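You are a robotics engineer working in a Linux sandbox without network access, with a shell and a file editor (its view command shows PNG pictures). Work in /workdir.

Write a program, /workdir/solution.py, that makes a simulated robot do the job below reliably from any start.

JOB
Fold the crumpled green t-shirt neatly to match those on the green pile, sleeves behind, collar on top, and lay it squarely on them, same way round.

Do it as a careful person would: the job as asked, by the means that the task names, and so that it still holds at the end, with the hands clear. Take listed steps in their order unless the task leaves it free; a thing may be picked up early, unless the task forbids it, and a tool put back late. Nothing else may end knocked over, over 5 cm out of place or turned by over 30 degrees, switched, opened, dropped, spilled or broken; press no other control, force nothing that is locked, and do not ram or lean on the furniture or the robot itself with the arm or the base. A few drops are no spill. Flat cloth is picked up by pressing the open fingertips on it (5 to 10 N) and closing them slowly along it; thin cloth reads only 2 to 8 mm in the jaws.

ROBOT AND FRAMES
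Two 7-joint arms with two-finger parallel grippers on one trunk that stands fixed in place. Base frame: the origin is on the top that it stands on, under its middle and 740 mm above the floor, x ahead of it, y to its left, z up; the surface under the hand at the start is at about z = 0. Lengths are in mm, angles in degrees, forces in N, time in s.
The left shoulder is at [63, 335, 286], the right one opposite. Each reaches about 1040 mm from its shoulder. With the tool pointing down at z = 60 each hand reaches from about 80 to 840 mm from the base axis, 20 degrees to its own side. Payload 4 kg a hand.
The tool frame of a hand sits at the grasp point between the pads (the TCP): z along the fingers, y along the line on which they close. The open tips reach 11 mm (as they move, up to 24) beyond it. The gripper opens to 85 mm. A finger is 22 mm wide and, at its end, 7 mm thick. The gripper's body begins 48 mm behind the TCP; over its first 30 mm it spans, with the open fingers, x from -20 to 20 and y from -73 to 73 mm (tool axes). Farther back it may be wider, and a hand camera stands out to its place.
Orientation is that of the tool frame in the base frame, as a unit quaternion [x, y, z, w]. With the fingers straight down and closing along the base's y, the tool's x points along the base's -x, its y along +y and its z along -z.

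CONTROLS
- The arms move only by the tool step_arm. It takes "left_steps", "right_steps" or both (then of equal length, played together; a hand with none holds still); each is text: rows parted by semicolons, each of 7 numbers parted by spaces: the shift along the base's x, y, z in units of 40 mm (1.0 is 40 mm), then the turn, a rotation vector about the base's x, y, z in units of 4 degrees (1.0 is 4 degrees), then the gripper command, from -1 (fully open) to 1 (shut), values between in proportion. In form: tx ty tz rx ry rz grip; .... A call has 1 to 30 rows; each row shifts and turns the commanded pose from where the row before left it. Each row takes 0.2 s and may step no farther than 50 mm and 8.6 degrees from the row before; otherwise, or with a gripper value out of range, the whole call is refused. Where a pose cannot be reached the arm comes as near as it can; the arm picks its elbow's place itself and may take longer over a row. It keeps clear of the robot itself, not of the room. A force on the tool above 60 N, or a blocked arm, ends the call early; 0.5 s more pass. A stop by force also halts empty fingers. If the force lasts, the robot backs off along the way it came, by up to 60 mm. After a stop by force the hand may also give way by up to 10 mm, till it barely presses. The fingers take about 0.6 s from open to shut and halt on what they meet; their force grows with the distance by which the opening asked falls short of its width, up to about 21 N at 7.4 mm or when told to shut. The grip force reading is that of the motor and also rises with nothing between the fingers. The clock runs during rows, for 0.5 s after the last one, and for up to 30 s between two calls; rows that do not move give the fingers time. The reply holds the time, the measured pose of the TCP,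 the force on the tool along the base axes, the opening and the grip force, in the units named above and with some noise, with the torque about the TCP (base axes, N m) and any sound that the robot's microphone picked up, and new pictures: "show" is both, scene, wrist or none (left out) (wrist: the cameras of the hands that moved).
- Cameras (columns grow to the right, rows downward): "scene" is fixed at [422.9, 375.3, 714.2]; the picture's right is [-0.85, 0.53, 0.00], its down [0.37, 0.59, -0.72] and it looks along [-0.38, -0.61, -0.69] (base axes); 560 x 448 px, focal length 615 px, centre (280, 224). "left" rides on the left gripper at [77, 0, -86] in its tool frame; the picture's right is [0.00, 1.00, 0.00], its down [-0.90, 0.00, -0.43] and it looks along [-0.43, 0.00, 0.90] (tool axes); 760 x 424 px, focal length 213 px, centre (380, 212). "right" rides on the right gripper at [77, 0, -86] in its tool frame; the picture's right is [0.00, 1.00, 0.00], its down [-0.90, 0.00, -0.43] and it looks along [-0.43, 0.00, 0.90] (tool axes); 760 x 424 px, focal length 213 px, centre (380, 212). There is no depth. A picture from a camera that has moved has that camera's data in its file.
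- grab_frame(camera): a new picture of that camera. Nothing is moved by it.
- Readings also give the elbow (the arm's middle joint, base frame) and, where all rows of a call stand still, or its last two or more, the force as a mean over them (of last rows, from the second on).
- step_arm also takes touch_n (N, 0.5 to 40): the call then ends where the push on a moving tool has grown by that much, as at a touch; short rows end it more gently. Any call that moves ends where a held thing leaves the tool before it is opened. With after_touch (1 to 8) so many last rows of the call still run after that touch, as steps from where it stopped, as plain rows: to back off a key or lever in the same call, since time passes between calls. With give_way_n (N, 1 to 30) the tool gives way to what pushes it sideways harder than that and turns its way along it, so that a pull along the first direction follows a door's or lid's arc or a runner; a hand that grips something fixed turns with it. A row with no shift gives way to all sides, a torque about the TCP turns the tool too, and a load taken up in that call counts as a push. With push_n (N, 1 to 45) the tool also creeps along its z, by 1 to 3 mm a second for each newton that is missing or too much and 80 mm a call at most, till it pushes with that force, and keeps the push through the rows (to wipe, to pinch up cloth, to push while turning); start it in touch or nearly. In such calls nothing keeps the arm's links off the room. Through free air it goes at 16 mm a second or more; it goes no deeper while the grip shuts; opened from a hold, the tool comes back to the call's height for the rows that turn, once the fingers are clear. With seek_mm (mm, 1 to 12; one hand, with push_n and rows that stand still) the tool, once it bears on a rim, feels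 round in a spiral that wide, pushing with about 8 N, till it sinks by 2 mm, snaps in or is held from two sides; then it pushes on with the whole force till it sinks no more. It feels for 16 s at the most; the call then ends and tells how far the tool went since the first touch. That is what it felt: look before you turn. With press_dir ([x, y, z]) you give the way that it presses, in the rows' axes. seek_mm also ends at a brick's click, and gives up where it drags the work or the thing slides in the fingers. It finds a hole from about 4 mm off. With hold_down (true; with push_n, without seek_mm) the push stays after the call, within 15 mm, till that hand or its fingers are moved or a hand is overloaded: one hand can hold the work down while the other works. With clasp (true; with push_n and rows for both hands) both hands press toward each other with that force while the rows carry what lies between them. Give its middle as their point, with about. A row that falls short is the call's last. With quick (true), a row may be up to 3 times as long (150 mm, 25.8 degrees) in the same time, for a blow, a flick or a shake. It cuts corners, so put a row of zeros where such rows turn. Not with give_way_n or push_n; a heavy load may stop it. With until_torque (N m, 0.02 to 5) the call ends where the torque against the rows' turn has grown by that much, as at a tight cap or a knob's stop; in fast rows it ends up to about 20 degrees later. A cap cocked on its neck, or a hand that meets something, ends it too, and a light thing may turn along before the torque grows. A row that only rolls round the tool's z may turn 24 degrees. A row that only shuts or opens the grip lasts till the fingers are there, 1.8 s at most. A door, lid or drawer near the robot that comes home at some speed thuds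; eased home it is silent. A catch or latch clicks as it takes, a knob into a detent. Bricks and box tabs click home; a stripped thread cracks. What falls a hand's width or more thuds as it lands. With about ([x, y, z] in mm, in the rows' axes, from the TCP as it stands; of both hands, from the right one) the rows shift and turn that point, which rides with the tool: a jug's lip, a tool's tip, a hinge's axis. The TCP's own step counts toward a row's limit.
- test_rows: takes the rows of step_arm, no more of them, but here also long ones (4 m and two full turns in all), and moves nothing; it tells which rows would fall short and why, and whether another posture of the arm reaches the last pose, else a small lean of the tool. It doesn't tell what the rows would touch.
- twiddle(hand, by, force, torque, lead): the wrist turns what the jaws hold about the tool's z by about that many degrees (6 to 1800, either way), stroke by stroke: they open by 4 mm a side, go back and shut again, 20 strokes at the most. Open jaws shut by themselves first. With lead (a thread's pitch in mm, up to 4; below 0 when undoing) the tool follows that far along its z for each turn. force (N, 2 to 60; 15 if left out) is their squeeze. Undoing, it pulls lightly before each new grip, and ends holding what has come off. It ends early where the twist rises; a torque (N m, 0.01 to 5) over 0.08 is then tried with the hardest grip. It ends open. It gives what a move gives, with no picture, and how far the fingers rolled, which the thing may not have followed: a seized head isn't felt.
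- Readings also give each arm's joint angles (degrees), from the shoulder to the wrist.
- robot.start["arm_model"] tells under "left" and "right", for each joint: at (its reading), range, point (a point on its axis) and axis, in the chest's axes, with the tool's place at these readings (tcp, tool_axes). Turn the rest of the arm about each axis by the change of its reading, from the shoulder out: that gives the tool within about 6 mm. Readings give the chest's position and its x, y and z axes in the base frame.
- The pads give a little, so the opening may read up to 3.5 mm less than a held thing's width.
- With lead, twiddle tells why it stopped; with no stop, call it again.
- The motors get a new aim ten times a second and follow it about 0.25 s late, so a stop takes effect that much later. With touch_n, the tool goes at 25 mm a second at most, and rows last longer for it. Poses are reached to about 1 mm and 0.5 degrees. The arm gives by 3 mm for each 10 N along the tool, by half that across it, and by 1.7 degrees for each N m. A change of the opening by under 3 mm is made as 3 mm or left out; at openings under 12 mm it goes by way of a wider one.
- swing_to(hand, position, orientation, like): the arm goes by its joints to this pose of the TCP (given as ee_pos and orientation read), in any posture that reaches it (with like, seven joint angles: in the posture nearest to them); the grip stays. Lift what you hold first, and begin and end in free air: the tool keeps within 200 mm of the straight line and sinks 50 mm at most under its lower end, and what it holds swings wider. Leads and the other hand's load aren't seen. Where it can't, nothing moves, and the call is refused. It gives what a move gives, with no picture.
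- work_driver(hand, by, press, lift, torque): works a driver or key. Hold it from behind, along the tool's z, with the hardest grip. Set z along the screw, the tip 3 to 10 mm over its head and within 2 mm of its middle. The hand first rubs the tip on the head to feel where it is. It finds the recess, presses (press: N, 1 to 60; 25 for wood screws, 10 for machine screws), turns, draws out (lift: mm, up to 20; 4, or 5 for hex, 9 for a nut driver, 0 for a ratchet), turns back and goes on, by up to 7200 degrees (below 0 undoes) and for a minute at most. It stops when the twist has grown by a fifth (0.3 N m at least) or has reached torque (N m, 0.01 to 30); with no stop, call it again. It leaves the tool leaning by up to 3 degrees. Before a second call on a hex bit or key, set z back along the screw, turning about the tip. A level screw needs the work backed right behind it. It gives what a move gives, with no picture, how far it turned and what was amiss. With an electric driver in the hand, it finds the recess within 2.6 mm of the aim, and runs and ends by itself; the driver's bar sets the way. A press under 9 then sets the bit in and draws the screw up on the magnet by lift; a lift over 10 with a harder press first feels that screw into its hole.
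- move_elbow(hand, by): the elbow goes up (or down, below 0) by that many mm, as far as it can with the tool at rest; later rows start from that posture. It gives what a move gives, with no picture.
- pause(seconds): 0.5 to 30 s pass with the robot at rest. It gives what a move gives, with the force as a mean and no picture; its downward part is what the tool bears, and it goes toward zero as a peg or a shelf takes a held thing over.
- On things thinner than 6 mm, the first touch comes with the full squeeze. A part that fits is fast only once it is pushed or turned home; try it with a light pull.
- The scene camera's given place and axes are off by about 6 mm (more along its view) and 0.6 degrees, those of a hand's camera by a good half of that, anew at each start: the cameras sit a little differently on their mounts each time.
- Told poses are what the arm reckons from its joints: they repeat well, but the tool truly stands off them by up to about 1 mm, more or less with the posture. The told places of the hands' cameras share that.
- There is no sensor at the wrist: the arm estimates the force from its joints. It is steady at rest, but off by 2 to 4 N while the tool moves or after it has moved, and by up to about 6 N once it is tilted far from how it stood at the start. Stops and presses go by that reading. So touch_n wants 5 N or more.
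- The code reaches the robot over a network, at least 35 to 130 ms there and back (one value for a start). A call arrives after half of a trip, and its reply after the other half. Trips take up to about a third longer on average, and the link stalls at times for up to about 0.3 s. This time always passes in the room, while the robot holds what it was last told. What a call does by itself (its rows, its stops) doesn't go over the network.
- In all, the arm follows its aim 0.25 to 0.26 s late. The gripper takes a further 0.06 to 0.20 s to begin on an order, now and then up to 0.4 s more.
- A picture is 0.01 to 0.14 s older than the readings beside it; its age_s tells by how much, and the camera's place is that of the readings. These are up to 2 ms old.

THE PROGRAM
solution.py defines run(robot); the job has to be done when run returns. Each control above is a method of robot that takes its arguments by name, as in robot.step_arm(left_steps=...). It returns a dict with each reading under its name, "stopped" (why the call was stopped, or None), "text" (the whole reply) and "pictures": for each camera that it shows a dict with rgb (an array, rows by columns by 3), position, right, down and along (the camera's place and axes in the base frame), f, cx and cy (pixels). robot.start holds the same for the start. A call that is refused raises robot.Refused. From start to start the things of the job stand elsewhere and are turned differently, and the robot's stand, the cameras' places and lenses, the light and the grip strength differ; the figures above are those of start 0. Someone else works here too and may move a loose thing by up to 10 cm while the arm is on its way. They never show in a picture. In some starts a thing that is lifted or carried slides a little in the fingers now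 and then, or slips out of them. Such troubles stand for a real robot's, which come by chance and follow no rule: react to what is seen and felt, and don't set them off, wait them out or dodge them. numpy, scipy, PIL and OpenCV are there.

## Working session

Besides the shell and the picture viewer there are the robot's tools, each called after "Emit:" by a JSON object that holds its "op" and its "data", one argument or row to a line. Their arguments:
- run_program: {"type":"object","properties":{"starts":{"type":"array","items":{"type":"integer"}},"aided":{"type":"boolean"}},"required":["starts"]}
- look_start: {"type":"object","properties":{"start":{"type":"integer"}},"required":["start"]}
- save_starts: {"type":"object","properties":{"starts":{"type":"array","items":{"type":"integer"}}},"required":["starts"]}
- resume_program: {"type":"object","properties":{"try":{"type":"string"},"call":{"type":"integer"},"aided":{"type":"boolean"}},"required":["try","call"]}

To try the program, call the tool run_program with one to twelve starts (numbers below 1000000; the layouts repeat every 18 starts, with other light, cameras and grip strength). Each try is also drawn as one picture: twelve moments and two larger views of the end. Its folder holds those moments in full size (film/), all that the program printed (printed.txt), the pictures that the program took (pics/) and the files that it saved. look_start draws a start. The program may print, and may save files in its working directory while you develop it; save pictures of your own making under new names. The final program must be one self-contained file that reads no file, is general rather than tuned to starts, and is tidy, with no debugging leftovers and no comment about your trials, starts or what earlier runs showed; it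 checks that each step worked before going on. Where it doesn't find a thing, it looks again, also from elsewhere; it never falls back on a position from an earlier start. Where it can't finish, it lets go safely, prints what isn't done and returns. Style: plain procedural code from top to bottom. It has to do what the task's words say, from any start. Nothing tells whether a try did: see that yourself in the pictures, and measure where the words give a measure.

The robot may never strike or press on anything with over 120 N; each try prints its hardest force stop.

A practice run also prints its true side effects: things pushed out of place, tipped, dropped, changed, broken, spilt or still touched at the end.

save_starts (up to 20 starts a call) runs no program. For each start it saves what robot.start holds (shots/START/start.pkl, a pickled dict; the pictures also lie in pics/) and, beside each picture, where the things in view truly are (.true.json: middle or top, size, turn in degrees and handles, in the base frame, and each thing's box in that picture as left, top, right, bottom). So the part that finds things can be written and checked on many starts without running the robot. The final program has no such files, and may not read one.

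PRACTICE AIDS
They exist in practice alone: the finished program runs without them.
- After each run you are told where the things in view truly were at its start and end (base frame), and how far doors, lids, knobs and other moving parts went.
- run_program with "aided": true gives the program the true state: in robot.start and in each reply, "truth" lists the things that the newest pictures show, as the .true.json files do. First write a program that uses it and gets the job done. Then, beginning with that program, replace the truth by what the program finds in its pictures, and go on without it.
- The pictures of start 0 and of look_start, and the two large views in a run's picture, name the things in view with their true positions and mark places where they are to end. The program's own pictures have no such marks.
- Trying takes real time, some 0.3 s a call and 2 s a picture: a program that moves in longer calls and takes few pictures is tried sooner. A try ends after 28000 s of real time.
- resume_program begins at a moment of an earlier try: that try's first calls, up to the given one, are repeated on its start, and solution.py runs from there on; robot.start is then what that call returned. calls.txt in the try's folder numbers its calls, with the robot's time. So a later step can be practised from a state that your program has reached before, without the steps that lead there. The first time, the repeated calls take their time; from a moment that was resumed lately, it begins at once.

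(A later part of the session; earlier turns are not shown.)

```bash
cd /workdir; cat sol/a_motion*; cat sol/b_vision*
```

```text
"""Fold the crumpled green t-shirt and lay it on the green pile.

The shirt is hung from its far ends until its sleeves show, spread face down with the collar toward
the robot, folded in at both sides and then in half, lifted by its shoulders and laid face up on the pile.
Lengths are in mm and angles in degrees, in the base frame.
"""
import itertools
import math

import cv2
import numpy as np
from scipy import ndimage as ndi
from scipy.optimize import minimize
from scipy.spatial.distance import cdist
from scipy.spatial.transform import Rotation as Rot

HANDS = ("left", "right")
SIDE = {"left": 1, "right": -1}
OTHER = {"left": "right", "right": "left"}
SHOULDER = {h: np.array([61.0, 333.0 * SIDE[h], 286.0]) for h in HANDS}
UPPER_ARM, FOREARM, HAND = 421.0, 314.0, 309.5
TIP = 24.5  # the shut fingertips reach this far beyond the TCP
HOLDING = 0.7  # least opening that shows cloth in the jaws
LOOK_HEIGHT = 400.0
ATTEMPTS = 8

S = {}  # the robot, its last reply, the commanded poses and what has been found


class Trouble(Exception):
    """A step did not work; the shirt has to be looked at anew."""


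# ---------------------------------------------------------------- geometry

def unit(v):
    v = np.asarray(v, float)
    return v / max(np.linalg.norm(v), 1e-9)


def heading(angle):
    return np.array([math.cos(math.radians(angle)), math.sin(math.radians(angle))])


def bearing(v):
    return math.degrees(math.atan2(v[1], v[0]))


def wrap(angle):
    return (angle + 180) % 360 - 180


def placed(pose, points):
    """Points of a frame with the pose (x, y, angle), in the base frame."""
    return np.asarray(pose[:2]) + np.asarray(points, float) @ np.array([heading(pose[2]), heading(pose[2] + 90)])


def local(pose, points):
    """Points of the base frame, in the frame with this pose."""
    return (np.asarray(points, float) - pose[:2]) @ np.array([heading(pose[2]), heading(pose[2] + 90)]).T


# ---------------------------------------------------------------- the arms
# A hand's pose is the place of its shut fingertips, its yaw and its lean. At yaw 0 the fingers close
# along y with the camera toward -x. The lean is a level vector, in degrees, that swings the tips its way.

# Spheres (x, y, z from the fingertips, radius) that cover a hand and its camera.
HAND_SPHERES = np.array([(0, 0, -15, 16), (0, 0, -60, 36), (0, 30, -100, 30), (0, -30, -100, 30), (77, 25, -115, 25),
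                         (77, -25, -115, 25)] + [(0, 0, -back, 44) for back in range(135, 340, 50)], float)


def rotation(vector):
    return cv2.Rodrigues(np.asarray(vector, float))[0]


def rotation_vector(turn):
    axis = np.array([turn[2, 1] - turn[1, 2], turn[0, 2] - turn[2, 0], turn[1, 0] - turn[0, 1]]) / 2
    return unit(axis) * math.atan2(np.linalg.norm(axis), (np.trace(turn) - 1) / 2)


def attitude(yaw, lean):
    """The tool's axes, as columns."""
    return rotation(np.radians([lean[1], -lean[0], 0])) @ rotation([0, 0, math.radians(yaw)]) * (-1, 1, -1)


def pointing(lean):
    angle = math.hypot(*lean)
    share = math.sin(math.radians(angle)) / max(angle, 1e-9)
    return np.array([lean[0] * share, lean[1] * share, -math.cos(math.radians(angle))])


def azimuth(h, p):
    return bearing(np.asarray(p[:2]) - SHOULDER[h][:2])


def elbow_over(h, wrist):
    """The elbow in the plain posture, where it stands highest."""
    x, y, z = wrist - SHOULDER[h]
    d, level = math.hypot(x, y, z), math.hypot(x, y)
    slope = math.asin(z / d) - math.acos(max(-1, min(1, (d * d + FOREARM ** 2 - UPPER_ARM ** 2) / (2 * d * FOREARM))))
    return wrist - FOREARM * np.array([x / level * math.cos(slope), y / level * math.cos(slope), math.sin(slope)])


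def in_reach(h, tip, lean, margin=0.0):
    axis = pointing(lean)
    wrist = tip - (HAND + TIP) * axis
    if not 258 + margin < math.dist(wrist, SHOULDER[h]) < 712 - margin:
        return False
    elbow = elbow_over(h, wrist)
    bend = math.degrees(math.acos((wrist - elbow) @ axis / (FOREARM + 1e-6)))
    tipped_back = (SHOULDER[h] - elbow)[:2] @ heading(azimuth(h, wrist))
    return bend < 105 - margin / 4 and tipped_back < (max(25, lookup(S["walls"], SHOULDER[h][:2]) - 130) if "walls" in S else 25)


def reach_lean(h, tip, wanted):
    """The lean nearest to the wanted one with which the arm reaches the tip; None if there is none."""
    outward = heading(azimuth(h, tip))
    for extra in sorted(range(-50, 91), key=abs):
        if in_reach(h, tip, wanted + extra * outward):
            return wanted + extra * outward
    return None


def tilt_at(h, pose):
    lean = reach_lean(h, pose["tip"], pose["lean"])
    return pose["lean"] if lean is None else lean


def level_lean(h, xy, yaw, wanted=0.0):
    """Like reach_lean at the table, but only about the closing line, which keeps both fingertips down."""
    for angle in sorted(range(-55, 56), key=lambda a: abs(a - wanted)):
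        if all(in_reach(h, np.array([*xy, z]), angle * heading(yaw), 6) for z in (0, 50)):
            return angle * heading(yaw)
    return None


def spheres(h, tip, axes, wrist, elbow):
    """Spheres (x, y, z, radius) that cover an arm."""
    joints = np.array([wrist, elbow, SHOULDER[h], SHOULDER[h] * (1, 1, 0)])
    links = (joints[:3, None] + np.diff(joints, axis=0)[:, None] * np.linspace(0.15, 1, 6)[:, None]).reshape(-1, 3)
    return np.c_[np.vstack([tip + HAND_SPHERES[:, :3] @ axes.T, links]), np.r_[HAND_SPHERES[:, 3], np.full(len(links), 47)]]


def off_walls(arm):
    """How far an arm stays from the walls and from whatever may be mounted on them."""
    return (lookup(S["walls"], arm[:, :2]) - arm[:, 3] - 18 * (arm[:, 2] > 150)).min() if "walls" in S else 100.0


def off_trunk(arm):
    """How far an arm stays from the post between the arms, and its hand from its own base."""
    return min((np.hypot(arm[:, 0], arm[:, 1]) - arm[:, 3]).min() - 30, cdist(arm[:8, :3], arm[-6:, :3]).min() - 85)


def apart(left, right):
    return (cdist(left[:, :3], right[:, :3]) - left[:, None, 3] - right[:, 3]).min()


def plain_arm(h, pose):
    """The spheres of an arm that holds this pose in the plain posture, and its own leeway there."""
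    lean = reach_lean(h, pose["tip"], pose["lean"])
    if lean is None:
        return None, -100.0
    axes = attitude(pose["yaw"], lean)
    wrist = pose["tip"] - (HAND + TIP) * axes[:, 2]
    arm = spheres(h, pose["tip"], axes, wrist, elbow_over(h, wrist))
    twist = abs(pose["yaw"] - azimuth(h, pose["tip"]) - 180)
    return arm, min(off_walls(arm), off_trunk(arm), 2 * (170 - twist))


def leeway(poses):
    """How far the arms in these poses stay from each other, the walls, the trunk and the wrists' stops."""
    (left, own_left), (right, own_right) = (plain_arm(h, poses[h]) for h in HANDS)
    return -100.0 if left is None or right is None else min(own_left, own_right, apart(left, right))


def leeway_along(poses, stations):
    """The least leeway of the arms as they go from these poses through these stations."""
    least = leeway(poses)
    for station in stations:
        poses = {h: arrived(poses[h], station[h]) if h in station else poses[h] for h in HANDS}
        least = min(least, leeway(poses))
        if least < -20:
            break
    return least


def linkage(h, joints):
    """At these joint angles: a point on each joint's axis, those axes, the TCP and the tool's axes."""
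    model = S["model"][h]
    turn, shift, points, axes = np.eye(3), S["chest"], [], []
    for axis, point, angle in zip(model["axis"], model["point"], np.radians(joints - model["at"])):
        points.append(turn @ point + shift)
        axes.append(turn @ axis)
        turn = turn @ rotation(axis * angle)
        shift = points[-1] - turn @ point
    return np.array(points), np.array(axes), turn @ model["tcp"] + shift, turn @ model["tool_axes"].T


def postures(h, rows):
    """The arm's spheres after each of these rows: it follows them with the least turn of its joints."""
    joints = np.array(S["reply"][h + "_joint angles"])
    points, axes, tcp, tool = linkage(h, joints)
    goal, wanted, arms = tcp, tool, []
    for row in rows:
        count = 1 + int(max(np.linalg.norm(row[:3]), np.linalg.norm(row[3:6]) / 2) * 1.5)
        for _ in range(count):
            goal, wanted = goal + 40 * row[:3] / count, rotation(np.radians(4 * row[3:6] / count)) @ wanted
            jacobian = np.c_[np.cross(axes, tcp - points) / 300, axes].T
            miss = np.r_[(goal - tcp) / 300, rotation_vector(wanted @ tool.T)]
            step = np.degrees(jacobian.T @ np.linalg.solve(jacobian @ jacobian.T + 1e-4 * np.eye(6), miss))
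            joints = np.clip(joints + step, *S["model"][h]["range"].T)
            points, axes, tcp, tool = linkage(h, joints)
        arms.append(spheres(h, tcp + TIP * tool[:, 2], tool, points[5], points[3]))
    S["predicted"] = dict(S.get("predicted", {}), **{h: joints})
    return arms


def clears_walls(rows):
    """Whether the arms, elbows and all, keep off the walls through these rows, or at least come no nearer."""
    for h, part in rows.items():
        room = [off_walls(arm) for arm in postures(h, [np.zeros(7), *part])]
        if min(room) < min(3, room[0] - 3):
            note("   WALL", h, round(room[0]), round(min(room)), int(np.argmin(room)), len(room))
            return False
    return True


def gap(h):
    return S["reply"][h + "_finger_gap"]


def measured(h):
    reply = S["reply"]
    axes = Rot.from_quat(reply[h + "_orientation"]).as_matrix()
    lean = unit(axes[:2, 2]) * math.degrees(math.acos(np.clip(-axes[2, 2], -1, 1)))
    tip = np.array(reply[h + "_ee_pos"]) + TIP * axes[:, 2]
    yaw = bearing((attitude(0, lean).T @ axes[:, 0]) * [1, -1, 1])
    joints = reply[h + "_joint angles"]
    guess = azimuth(h, tip) + 180 - SIDE[h] * joints[6]
    return {"tip": tip, "yaw": guess + wrap(yaw - guess), "lean": lean, "tilt": lean}


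def to(xy=None, z=None, yaw=None, lean=None, gap=None, speed=45.0, rows=1):
    """A waypoint; what is left out stays as it is. The speed is in mm a row."""
    return {"xy": xy, "z": z, "yaw": yaw, "lean": lean, "gap": gap, "speed": speed, "rows": rows}


def arrived(pose, point):
    xy = pose["tip"][:2] if point["xy"] is None else point["xy"]
    z = pose["tip"][2] if point["z"] is None else point["z"]
    goal = {key: pose[key] if point[key] is None else point[key] for key in ("yaw", "lean", "gap")}
    return dict(goal, tip=np.array([*xy, z], float), lean=np.array(goal["lean"], float))


def leg(h, start, goal, count):
    """The rows that take a hand from one pose to the next, and the pose reached."""
    rows, last = [], start
    off = start["tilt"] - tilt_at(h, start)
    for t in np.arange(1, count + 1) / count:
        pose = {key: start[key] + (goal[key] - start[key]) * t for key in ("tip", "yaw", "lean", "gap")}
        pose["tilt"] = tilt_at(h, pose) + off * (1 - t)
        shift = pose["tip"] - last["tip"] - TIP * (pointing(pose["tilt"]) - pointing(last["tilt"]))
        turn = rotation_vector(attitude(pose["yaw"], pose["tilt"]) @ attitude(last["yaw"], last["tilt"]).T)
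        rows.append(np.array([*(shift / 40), *(np.degrees(turn) / 4), np.clip(1 - pose["gap"] / 42.5, -1, 1)]))
        last = pose
    return rows, last


def rows_for(stations):
    """The rows that take the hands through these stations in step, and the poses at their end."""
    poses = {h: S["pose"][h] for h in HANDS if any(h in station for station in stations)}
    rows = {h: [] for h in poses}
    for station in stations:
        goals = {h: arrived(poses[h], station.get(h, to())) for h in poses}
        count = max(max(point["rows"], math.ceil(np.linalg.norm(goals[h]["tip"] - poses[h]["tip"]) / point["speed"]))
                    for h, point in station.items())
        for _ in range(8):
            legs = {h: leg(h, poses[h], goals[h], count) for h in poses}
            worst = max(max(np.linalg.norm(r[:3]) / 1.24, np.linalg.norm(r[3:6]) / 2.12) for part, _ in legs.values() for r in part)
            if worst <= 1:
                break
            count = math.ceil(count * min(worst, 2))
        for h in poses:
            rows[h] += legs[h][0]
            poses[h] = legs[h][1]
    return rows, poses


def as_steps(rows):
    return {h + "_steps": "; ".join(" ".join(f"{x:.5f}" for x in row) for row in part) for h, part in rows.items()}


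def play(stations, show=None, **options):
    """Moves the hands through these stations, each a waypoint by hand; tells whether they got to the end."""
    rows, poses = rows_for(stations)
    if not clears_walls(rows):
        for h in rows:
            if S["pose"][h]["tip"][2] > 150 and S["pose"][h]["gap"] > 0:
                untwist(h)
        rows, poses = rows_for(stations)
        if not clears_walls(rows):
            raise Trouble("an arm would have come too near a wall")
    total = max(len(part) for part in rows.values())
    for first in range(0, total, 30):
        if show and first + 30 >= total:
            options["show"] = show
        S["reply"] = S["robot"].step_arm(**as_steps({h: part[first:first + 30] for h, part in rows.items()}), **options)
        log("call")
        if S["reply"]["stopped"] or "out of reach" in S["reply"]["text"]:
            if "touch_n" not in options: note("SHORT", {h: np.round(poses[h]["tip"]) for h in poses}, extra())
            for h in poses:
                S["pose"][h] = dict(measured(h), gap=S["pose"][h]["gap"])
            return False
    for h in poses:
        off = np.linalg.norm(linkage(h, S["predicted"][h])[0][3] - linkage(h, np.array(S["reply"][h + "_joint angles"]))[0][3])
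        if off > 25: note("ELBOW OFF", h, round(off), S["predicted"][h], S["reply"][h + "_joint angles"])
    S["pose"].update(poses)
    return True


def move(stations, show=None):
    if not play(stations, show):
        raise Trouble(S["reply"]["stopped"] or "a pose was out of reach")


def untwist(h):
    """Swings an arm whose joints have drifted back into its plain posture; the hand must be in free air."""
    reply, pose = S["reply"], S["pose"][h]
    joints = reply[h + "_joint angles"]
    if abs(joints[2]) > 20 or abs(joints[4]) > 20 or joints[5] < 0:
        toward = azimuth(h, pose["tip"])
        plain = [-SIDE[h] * toward, 15, 0, joints[3], 0, abs(joints[5]), SIDE[h] * wrap(toward + 180 - pose["yaw"])]
        try:
            S["reply"] = S["robot"].swing_to(hand=h, position=reply[h + "_ee_pos"], orientation=reply[h + "_orientation"], like=plain)
        except S["robot"].Refused as e:
            note("REFUSED", e)
            return
        log("swing")
        S["pose"][h] = dict(measured(h), gap=pose["gap"])


def passable(stations):
    """Whether the arms can follow these stations from where they are, by their model and by the robot's own test."""
    if not clears_walls(rows_for(stations)[0]):
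        return False
    rows = {}
    for h in HANDS:
        rows[h], pose = [], S["pose"][h]
        for station in stations[:30]:
            part, pose = leg(h, pose, arrived(pose, station.get(h, to())), max(1, 30 // len(stations)))
< truncated lines 351-450 >
...right"])) / along).astype(np.float32)
    v = (picture["cy"] - 0.5 + picture["f"] * (rays @ np.asarray(picture["down"])) / along).astype(np.float32)
    colours = np.log(cv2.GaussianBlur(picture["rgb"].astype(np.float32), (0, 0), blur) + 4)
    clear = np.ones(colours.shape[:2], np.uint8)
    cv2.fillPoly(clear, [OWN_FINGERS], 0)
    return cv2.remap(colours, u, v, cv2.INTER_LINEAR), cv2.remap(clear, u, v, cv2.INTER_NEAREST) > 0


def hue(colours):
    """Red and blue against green."""
    return colours[..., ::2] - colours[..., 1:2]


def greenness(h, colours):
    return -(hue(colours) - S["table hue"][h]).max(axis=-1)


def pictures(hands=HANDS):
    return [(h, S["reply"]["pictures"][h]) for h in hands]


def table_hue(picture):
    """The commonest hue below a camera; it stands for the table in that camera's colour cast."""
    colours, seen = sample(picture, GRID, 0, 2.0)
    near = seen & (np.linalg.norm(GRID - picture["position"][:2], axis=2) < 300)
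    hues = hue(colours)[near]
    hues = hues[hues.max(axis=1) > -0.22]
    counts, reds, blues = np.histogram2d(*hues.T, bins=100, range=[[-0.5, 0.5]] * 2)
    i, j = np.unravel_index(ndi.gaussian_filter(counts, 1.5).argmax(), counts.shape)
    return np.array([reds[i], blues[j]]) + 0.005


def green_map(views, z):
    """Where all the views that reach show green at that height, and where any view reaches."""
    votes, seen = np.ones(GRID.shape[:2], bool), np.zeros(GRID.shape[:2], bool)
    for h, picture in views:
        colours, shown = sample(picture, GRID, z)
        votes &= ndi.binary_closing(shown & (greenness(h, colours) > GREEN), iterations=6) | ~shown
        seen |= shown
    return votes & seen, seen


def patches(mask, least=4000):
    """The connected parts of a mask with their holes filled, largest first."""
    labels, count = ndi.label(ndi.binary_opening(mask, iterations=2))
    areas = ndi.sum(np.ones(mask.shape), labels, range(1, count + 1)) * CELL ** 2
    return [ndi.binary_fill_holes(labels == k + 1) for k in np.argsort(-areas) if areas[k] > least]


def print_on(views, mask, z):
    """The points of a patch of cloth that show the white print."""
    inner = ndi.binary_erosion(mask, iterations=3)
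    best = np.zeros((0, 2))
    for h, picture in views:
        colours, shown = sample(picture, GRID, z)
        if (inner & shown).any():
            red = colours[..., 0] - np.median(colours[..., 0][inner & shown])
            tint = hue(colours) - S["table hue"][h]
            white = inner & shown & (red > 0.45) & (greenness(h, colours) < GREEN) & (tint[..., 0] > tint[..., 1] + 0.03)
            if white.sum() > len(best):
                best = GRID[white]
    return best


def drawn(polygon):
    mask = np.zeros(GRID.shape[:2], np.uint8)
    cv2.fillPoly(mask, [np.rint((np.asarray(polygon) - GRID[0, 0])[:, ::-1] / CELL * 16).astype(np.int32)], 1, shift=4)
    return mask > 0


def hull(points):
    return drawn(cv2.convexHull(points.astype(np.float32))[:, 0])


def edge_along(mask, start, direction, limit=260):
    """The first point outside a mask on the way from a point within it."""
    way = np.asarray(start) + np.arange(0, limit, 0.5)[:, None] * direction
    return way[np.argmin(lookup(mask, way))]


def box_of(mask):
    """The pose of the rectangle that fits the sides of a patch, and its two sizes."""
    points = GRID[mask]
    contour = GRID[mask & ~ndi.binary_erosion(mask)]
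    centre, _, angle = cv2.minAreaRect(points.astype(np.float32))
    fits = []
    for turn in np.arange(-8, 8.1, 0.5):
        rim = local((*centre, angle + turn), contour)
        low, high = np.percentile(rim, [8, 92], axis=0)
        fits.append((np.minimum(np.minimum(abs(rim - low), abs(rim - high)).min(axis=1), 6).mean(), angle + turn))
    angle = min(fits)[1]
    flat = local((*centre, angle), points)
    low, high = flat.min(axis=0) - CELL / 2, flat.max(axis=0) + CELL / 2
    return np.array([*placed((*centre, angle), (low + high) / 2), angle]), high - low


# ---------------------------------------------------------------- the table and the pile

def bare_and_taken(views):
    """Where these views show the bare table, and where they show a thing that is not green."""
    bare, taken, cloth = (np.zeros(GRID.shape[:2]) for _ in range(3))
    for h, picture in views:
        colours, shown = sample(picture, GRID, 0, 1.5)
        tint = hue(colours) - S["table hue"][h]
        plain = shown & (abs(tint).max(axis=2) < 0.085) & (tint[..., 0] - tint[..., 1] < 0.065)
        green = shown & (greenness(h, colours) > 0.06) & ndi.binary_dilation(greenness(h, colours) > GREEN, iterations=5)
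        weight = 1 / np.linalg.norm(np.dstack([GRID, np.zeros(bare.shape)]) - picture["position"], axis=2) ** 6
        bare += weight * plain
        cloth += weight * green
        taken += weight * (shown & ~plain & ~green)
    taken = ndi.binary_opening(taken > bare + cloth, iterations=3)
    return (bare > 0) & ~taken, taken


def map_table(views):
    """Maps the walls, the things on the table, and how well each hand reaches down to it and high over it."""
    bare, S["things"] = bare_and_taken(views)
    table = GRID[patches(ndi.binary_closing(bare, iterations=2))[0]]
    rim = np.vstack([table, table * (0, 1) - (100, 0), table * (1, 0) + (0, YS[-1] + 100)])
    S["walls"] = depth_in(hull(rim))
    S["low"], S["high"] = {}, {}
    for h in HANDS:
        own, other, trunk = (np.linalg.norm(GRID - at, axis=2) for at in (SHOULDER[h][:2], SHOULDER[OTHER[h]][:2], (0, 0)))
        S["low"][h] = np.minimum.reduce([own - 165, 710 - own, other - 150, trunk - 125, S["walls"] - 55, GRID[..., 0] - 140])
        S["high"][h] = np.minimum.reduce([own - 150, 800 - own, other - 170, trunk - 140, S["walls"] - 60, GRID[..., 0] - 115])


def map_room(shirt, other_cloth):
    """Maps how far it is from each place to the nearest thing but the shirt."""
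    taken = (S["things"] & ~ndi.binary_dilation(shirt, iterations=6)) | (S["walls"] < 0)
    for patch in other_cloth:
        taken |= hull(GRID[patch])
    for centre in (SHOULDER["left"][:2], SHOULDER["right"][:2], (0, 0)):
        taken |= np.linalg.norm(GRID - centre, axis=2) < 50
    S["room"] = depth_in(~taken)


def shortfall(places, angle, needs):
    """How far short these places fall, at this angle, of the needs: (map, points, value wanted, weight) each."""
    cost = 0
    for chart, points, wanted, weight in needs:
        values = lookup(chart, places[:, None] + placed((0, 0, angle), points))
        cost = cost + weight * (np.maximum(0, wanted - values) ** 2).mean(axis=1)
    return np.sqrt(cost)


def best_spot(angle, needs):
    """The least shortfall at this angle, and the pose that has it."""
    places = GRID[::4, ::4][S["room"][::4, ::4] > 0]
    cost = shortfall(places, angle, needs)
    return cost.min(), np.array([*places[cost.argmin()], angle])


def pile_in(views, z):
    """The pile as these views show it at that height: the squarest green patch that bears the print."""
    green, seen = green_map(views, z)
    found = []
    for patch in patches(green, 15000):
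        pose, size = box_of(patch)
        fill = patch.sum() * CELL ** 2 / size.prod()
        white = print_on(views, patch, z)
        if fill > 0.82 and len(white) > 40 and seen[ndi.binary_dilation(patch, iterations=2)].mean() > 0.995:
            quarters = round(wrap(bearing(white.mean(axis=0) - pose[:2]) - pose[2]) / 90)
            pose[2] = wrap(pose[2] + 90 * quarters)
            found.append((fill, {"pose": pose, "size": size[::-1] if quarters % 2 else size, "mask": patch}))
    return max(found, key=lambda item: item[0])[1] if found else None


def behind_pile(views):
    """The part of the table that the pile, with whatever lies on it, may hide from these views."""
    pile = S["pile"]
    corners = placed(pile["pose"], np.array([(1, 1), (1, -1), (-1, -1), (-1, 1)]) * (pile["size"] / 2 + 25))
    eyes = [np.asarray(picture["position"]) for _, picture in views]
    return hull(np.vstack([corners] + [eye[:2] + (corners - eye[:2]) * eye[2] / (eye[2] - pile["top"] - 55) for eye in eyes]))


def print_height(views, centre):
    """The height at which two views agree best on the cloth round a point."""
    points = centre + np.dstack(np.meshgrid(*[np.arange(-70, 71, 1.5)] * 2, indexing="ij"))
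    scores = {}
    for z in range(10, 150):
        (a, seen_a), (b, seen_b) = (sample(picture, points, z) for _, picture in views)
        both = seen_a & seen_b
        if both.mean() > 0.4:
            scores[z] = np.corrcoef(a[..., 0][both], b[..., 0][both])[0, 1]
    note("print height", max(scores, key=scores.get), max(scores.values()))
    return max(scores, key=scores.get)


def creased(views, pose, z):
    """The share of a folded shirt's chest, apart from its collar and print, that shows as dark creases."""
    u, v = np.meshgrid(np.arange(-100, 101, 1.5), np.arange(-90, 91, 1.5), indexing="ij")
    chest = (abs(u) < 78) & (abs(v) < 68) & (np.hypot(u + 85, v) > 80)
    shares = []
    for h, picture in views:
        colours, shown = sample(picture, placed(pose, np.dstack([u, v])), z, 0.8)
        plain = chest & shown & ~ndi.binary_dilation(greenness(h, colours) < GREEN, iterations=7)
        shares.append((plain & (ndi.grey_closing(colours[..., 1], 9) - colours[..., 1] > 0.2)).sum() / max(plain.sum(), 1))
    return min(shares)


# ---------------------------------------------------------------- the shirt's outline
# In the shirt's own frame u runs from the collar's tips to the hem and v across.

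LENGTH, HALF_WIDTH = 385.0, 147.0
SLEEVE_END = np.array([98.0, 225.0])
HALF_OUTLINE = np.array([(18, 0), (14, 28), (0, 50), (26, 90), (48, 125), SLEEVE_END, (165, 190), (162, HALF_WIDTH), (LENGTH, HALF_WIDTH)])
OUTLINE = np.vstack([HALF_OUTLINE[::-1] * (1, -1), HALF_OUTLINE[1:]])
YOKE = OUTLINE[2:-2]  # from cuff to cuff by way of the collar
SHOULDERS = OUTLINE[3:-3]  # the same without the cuffs
SKIRT = np.array([(235, HALF_WIDTH), (LENGTH, HALF_WIDTH), (LENGTH, -HALF_WIDTH), (235, -HALF_WIDTH)])  # the hem and the sides by it
SKIRTS = [SKIRT * (1, share) for share in (1, 0.93)]  # the sides may be tucked in
YOKE_FOLDED = np.c_[OUTLINE[:, 0].clip(SLEEVE_END[0] - 15), OUTLINE[:, 1]]


def beads(line, step=10.0):
    """Points along a line of the outline, and the directions from them into the cloth."""
    points, inward = [], []
    for a, b in zip(line, line[1:]):
        count = max(1, round(np.linalg.norm(b - a) / step))
        points += [a + (b - a) * (k + 0.5) / count for k in range(count)]
        inward += [heading(bearing(b - a) - 90)] * count
    return np.array(points), np.array(inward)


def closed(polygon):
    return np.vstack([polygon, polygon[:1]])


def settle(mask, line, pose):
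    """Moves a pose till the line lies on the edge of the mask; also gives the share of it that does."""
    depth = depth_in(mask)
    points, inward = beads(line)
    middle = points.mean(axis=0)

    def pose_of(x):
        return np.array([*placed((x[0], x[1], x[2] / 3), -middle), x[2] / 3])

    def depth_at(x, shift):
        cells = (placed(pose_of(x), points + shift * inward) - GRID[0, 0]) / CELL
        return ndi.map_coordinates(depth, cells.T, order=1, mode="nearest")

    def misfit(x):
        return np.log1p((depth_at(x, 0) / 4) ** 2).mean()

    start = np.array([*placed(pose, middle), pose[2] * 3])
    best = minimize(misfit, start, method="Nelder-Mead", options={"initial_simplex": start + 10 * np.eye(4, 3), "xatol": 0.2}).x
    return pose_of(best), np.mean((depth_at(best, 12) > 0) & (depth_at(best, -12) < 0))


def find_line(mask, line):
    """The pose in which a line of the outline fits the edge of the mask best, and how well."""
    signs = cv2.GaussianBlur(mask[::2, ::2].astype(np.float32), (0, 0), 1.5)
    points, inward = beads(line)
    middle = points.mean(axis=0)
    tries = []
    for angle in range(0, 360, 6):
        kernel = np.zeros((151, 151), np.float32)
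        for shift in (12, -12):
            cells = np.rint(placed((0, 0, angle), points - middle + shift * inward) / (2 * CELL)).astype(int) + 75
            np.add.at(kernel, tuple(cells.T), shift)
        score = cv2.filter2D(signs, -1, kernel, borderType=cv2.BORDER_CONSTANT)
        i, j = np.unravel_index(score.argmax(), score.shape)
        tries.append((score[i, j], (*placed((*GRID[2 * i, 2 * j], angle), -middle), angle)))
    return max((settle(mask, line, pose) for _, pose in sorted(tries, reverse=True)[:5]), key=lambda fit: fit[1])


def find_shirt(mask):
    """The shirt's pose, if most of its body shows; else None."""
    fits = [(outline, find_line(mask, closed(outline))[0]) for outline in (OUTLINE, YOKE_FOLDED)]
    note("   find_shirt", [(round(overlap(mask, placed(p, o)), 2), p) for o, p in fits])
    share, pose = max(((overlap(mask, placed(pose, outline)), pose) for outline, pose in fits), key=lambda item: item[0])
    return pose if share > 0.77 else None


def overlap(mask, polygon):
    shape = drawn(polygon)
    return (mask & shape).sum() / (mask | shape).sum()


def lies_flat(shirt, pose):
    """Whether the shirt has its full outline and length, with its shoulders and collar turned out."""
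    flat = local(pose, GRID[shirt])
    length = min(np.ptp(flat[abs(flat[:, 1] - v) < 20, 0]) for v in (-50, 50))
    note("   flat", round(overlap(shirt, placed(pose, OUTLINE)), 3), round(settle(shirt, SHOULDERS, pose)[1], 2), round(length))
    return overlap(shirt, placed(pose, OUTLINE)) > 0.915 and settle(shirt, SHOULDERS, pose)[1] > 0.86 and length > LENGTH - 13


def tip_toward(points, reach):
    """The point of the cloth that reaches farthest by this measure, and the bearing from there into the cloth."""
    tip = points[reach > reach.max() - 3]
    tip = tip[np.linalg.norm(tip - points[reach.argmax()], axis=1) < 15].mean(axis=0)
    inward = bearing(points[np.linalg.norm(points - tip, axis=1) < 40].mean(axis=0) - tip)
    return tip - 2 * heading(inward), inward


def tips_of(shirt):
    """The tips of the cloth: each with the bearing into the cloth, and with how much blunter it is than a square corner."""
    points, rim = GRID[shirt], GRID[shirt & ~ndi.binary_erosion(shirt)]
    near = cdist(rim, points) < 45
    share = near.sum(axis=1) * CELL ** 2 / (math.pi * 45 ** 2)
    tips = []
    while share.min() < 0.45:
        k = share.argmin()
        inward = bearing(points[near[k]].mean(axis=0) - rim[k])
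        tips.append((rim[k] - heading(inward), inward, max(0, share[k] - 0.28)))
        share[np.linalg.norm(rim - rim[k], axis=1) < 60] = 1
    return tips


def corner(shirt, pose, near, outward):
    """The tip of the cloth near a point of the shirt's frame that lies farthest out in a direction of that frame."""
    points = GRID[shirt]
    flat = local(pose, points)
    return tip_toward(points, flat @ unit(outward) - 3 * np.maximum(0, np.linalg.norm(flat - near, axis=1) - 80))
```

```bash
cd /workdir; sed -n 340,425p sol/a_motion*; sed -n 1,40p sol/b_vision*
```

```text
def passable(stations):
    """Whether the arms can follow these stations from where they are, by their model and by the robot's own test."""
    if not clears_walls(rows_for(stations)[0]):
        return False
    rows = {}
    for h in HANDS:
        rows[h], pose = [], S["pose"][h]
        for station in stations[:30]:
            part, pose = leg(h, pose, arrived(pose, station.get(h, to())), max(1, 30 // len(stations)))
            rows[h] += part
    try:
        text = S["robot"].test_rows(**as_steps(rows))["text"]
    except S["robot"].Refused as e:
        note("REFUSED", e)
        return True
    if "fall short" in text: note("   test_rows", len(stations), text[:160].replace("\n", " "))
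    return "fall short" not in text


def swing(start, goal):
    """Stations between two poses of both hands, which wheel round each other instead of passing close."""
    ends = []
    for poses in (start, goal):
        left, right = poses["left"]["tip"][:2], poses["right"]["tip"][:2]
        ends.append(np.array([*((left + right) / 2), np.linalg.norm(left - right) / 2, 90 + wrap(bearing(left - right) - 90)]))
    count = 3 + int(abs(ends[1][3] - ends[0][3]) // 25)
    stations = []
    for t in np.arange(1, count + 1) / count:
        x, y, half, angle = ends[0] + (ends[1] - ends[0]) * t
        mix = {h: {key: start[h][key] + (goal[h][key] - start[h][key]) * t for key in ("tip", "yaw", "lean")} for h in HANDS}
        stations.append({h: to((x, y) + SIDE[h] * half * heading(angle), mix[h]["tip"][2], mix[h]["yaw"], mix[h]["lean"]) for h in HANDS})
    return stations


def way_to(goal, straight=True):
    """Stations through the air to these poses, by way of each hand's own side if the straight way is tight."""
    def ways():
        if straight:
            yield swing(S["pose"], goal)
        for y in (150, 260):
            via = {h: arrived(S["pose"][h], to((400, S["middle"] + y * SIDE[h]), 260, 180, (0, 0))) for h in HANDS}
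            for half in (via, dict(S["pose"], left=via["left"]), dict(S["pose"], right=via["right"])):
                yield swing(S["pose"], half) + (swing(half, via) if half is not via else []) + swing(via, goal)

    wanted, tried = min(25, leeway(S["pose"]) - 3, leeway(goal) - 3), []
    for way in ways():
        tried.append((leeway_along(S["pose"], way) - 500 * (not clears_walls(rows_for(way)[0])), way))
        if tried[-1][0] >= wanted:
            break
    return max(tried, key=lambda item: item[0])[1]


def travel(poses, show=None):
    """Takes both hands through the air to these poses."""
    for attempt in range(3):
        stations = way_to(poses, attempt == 0)
        for h in HANDS:
            stations[-1][h]["gap"] = poses[h]["gap"]
        if play(stations, show):
            return
        if S["reply"]["stopped"]:
            break
    raise Trouble("the arms could not get where they had to")


def upright(xy, z, yaw=180.0):
    """The pose of an open hand that points straight down."""
    return {"tip": np.array([*xy, z], float), "yaw": yaw, "lean": np.zeros(2), "gap": 85.0}


def aside(poses, stations=()):
    """Adds a pose for the idle hand, if there is one, that keeps it out of the other's way."""
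    if len(poses) == 2:
        return poses
    h = OTHER[next(iter(poses))]
    options = []
    for angle, radius in itertools.product(range(0, 91, 15), (280, 380)):
        idle = upright(SHOULDER[h][:2] + radius * heading(SIDE[h] * angle), 300, 180.0 + SIDE[h] * angle)
        both = dict(poses, **{h: idle})
        options.append((min(leeway_along(both, stations), 60) - 0.03 * np.linalg.norm(idle["tip"] - S["pose"][h]["tip"]), both))
    return max(options, key=lambda option: option[0])[1]


# ---------------------------------------------------------------- pictures

CELL = 2.0
XS, YS = np.arange(20, 860, CELL), np.arange(-940, 760, CELL)
GRID = np.dstack(np.meshgrid(XS, YS, indexing="ij"))
GREEN = 0.17  # how much greener than the table the cloth is at its edge (log of the colour ratio)
OWN_FINGERS = np.array([(60, 424), (160, 300), (230, 285), (282, 238), (314, 238), (314, 345), (446, 345), (446, 238),
                        (478, 238), (530, 285), (600, 300), (700, 424)])


def lookup(chart, points):
    """The values of a map of the table at these points."""
    cells = np.rint((np.asarray(points) - GRID[0, 0]) / CELL).astype(int)
    return chart[cells[..., 0].clip(0, len(XS) - 1), cells[..., 1].clip(0, len(YS) - 1)]


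def depth_in(mask):
    """The distance to the edge of a mask: above zero within it, below zero outside."""
    return CELL * (ndi.distance_transform_edt(mask) - ndi.distance_transform_edt(~mask)) + np.where(mask, -0.5, 0.5) * CELL


def sample(picture, points, z, blur=0.6):
    """The log colours that a picture shows at these points of a level plane, and where it shows them at all."""
    rays = np.dstack([points, np.full(points.shape[:2], z)]) - np.asarray(picture["position"])
    along = np.maximum(rays @ np.asarray(picture["along"]), 1e-3)
    u = (picture["cx"] - 0.5 + picture["f"] * (rays @ np.asarray(picture["right"])) / along).astype(np.float32)
    v = (picture["cy"] - 0.5 + picture["f"] * (rays @ np.asarray(picture["down"])) / along).astype(np.float32)
    colours = np.log(cv2.GaussianBlur(picture["rgb"].astype(np.float32), (0, 0), blur) + 4)
    clear = np.ones(colours.shape[:2], np.uint8)
    cv2.fillPoly(clear, [OWN_FINGERS], 0)
    return cv2.remap(colours, u, v, cv2.INTER_LINEAR), cv2.remap(clear, u, v, cv2.INTER_NEAREST) > 0


def hue(colours):
    """Red and blue against green."""
    return colours[..., ::2] - colours[..., 1:2]
```

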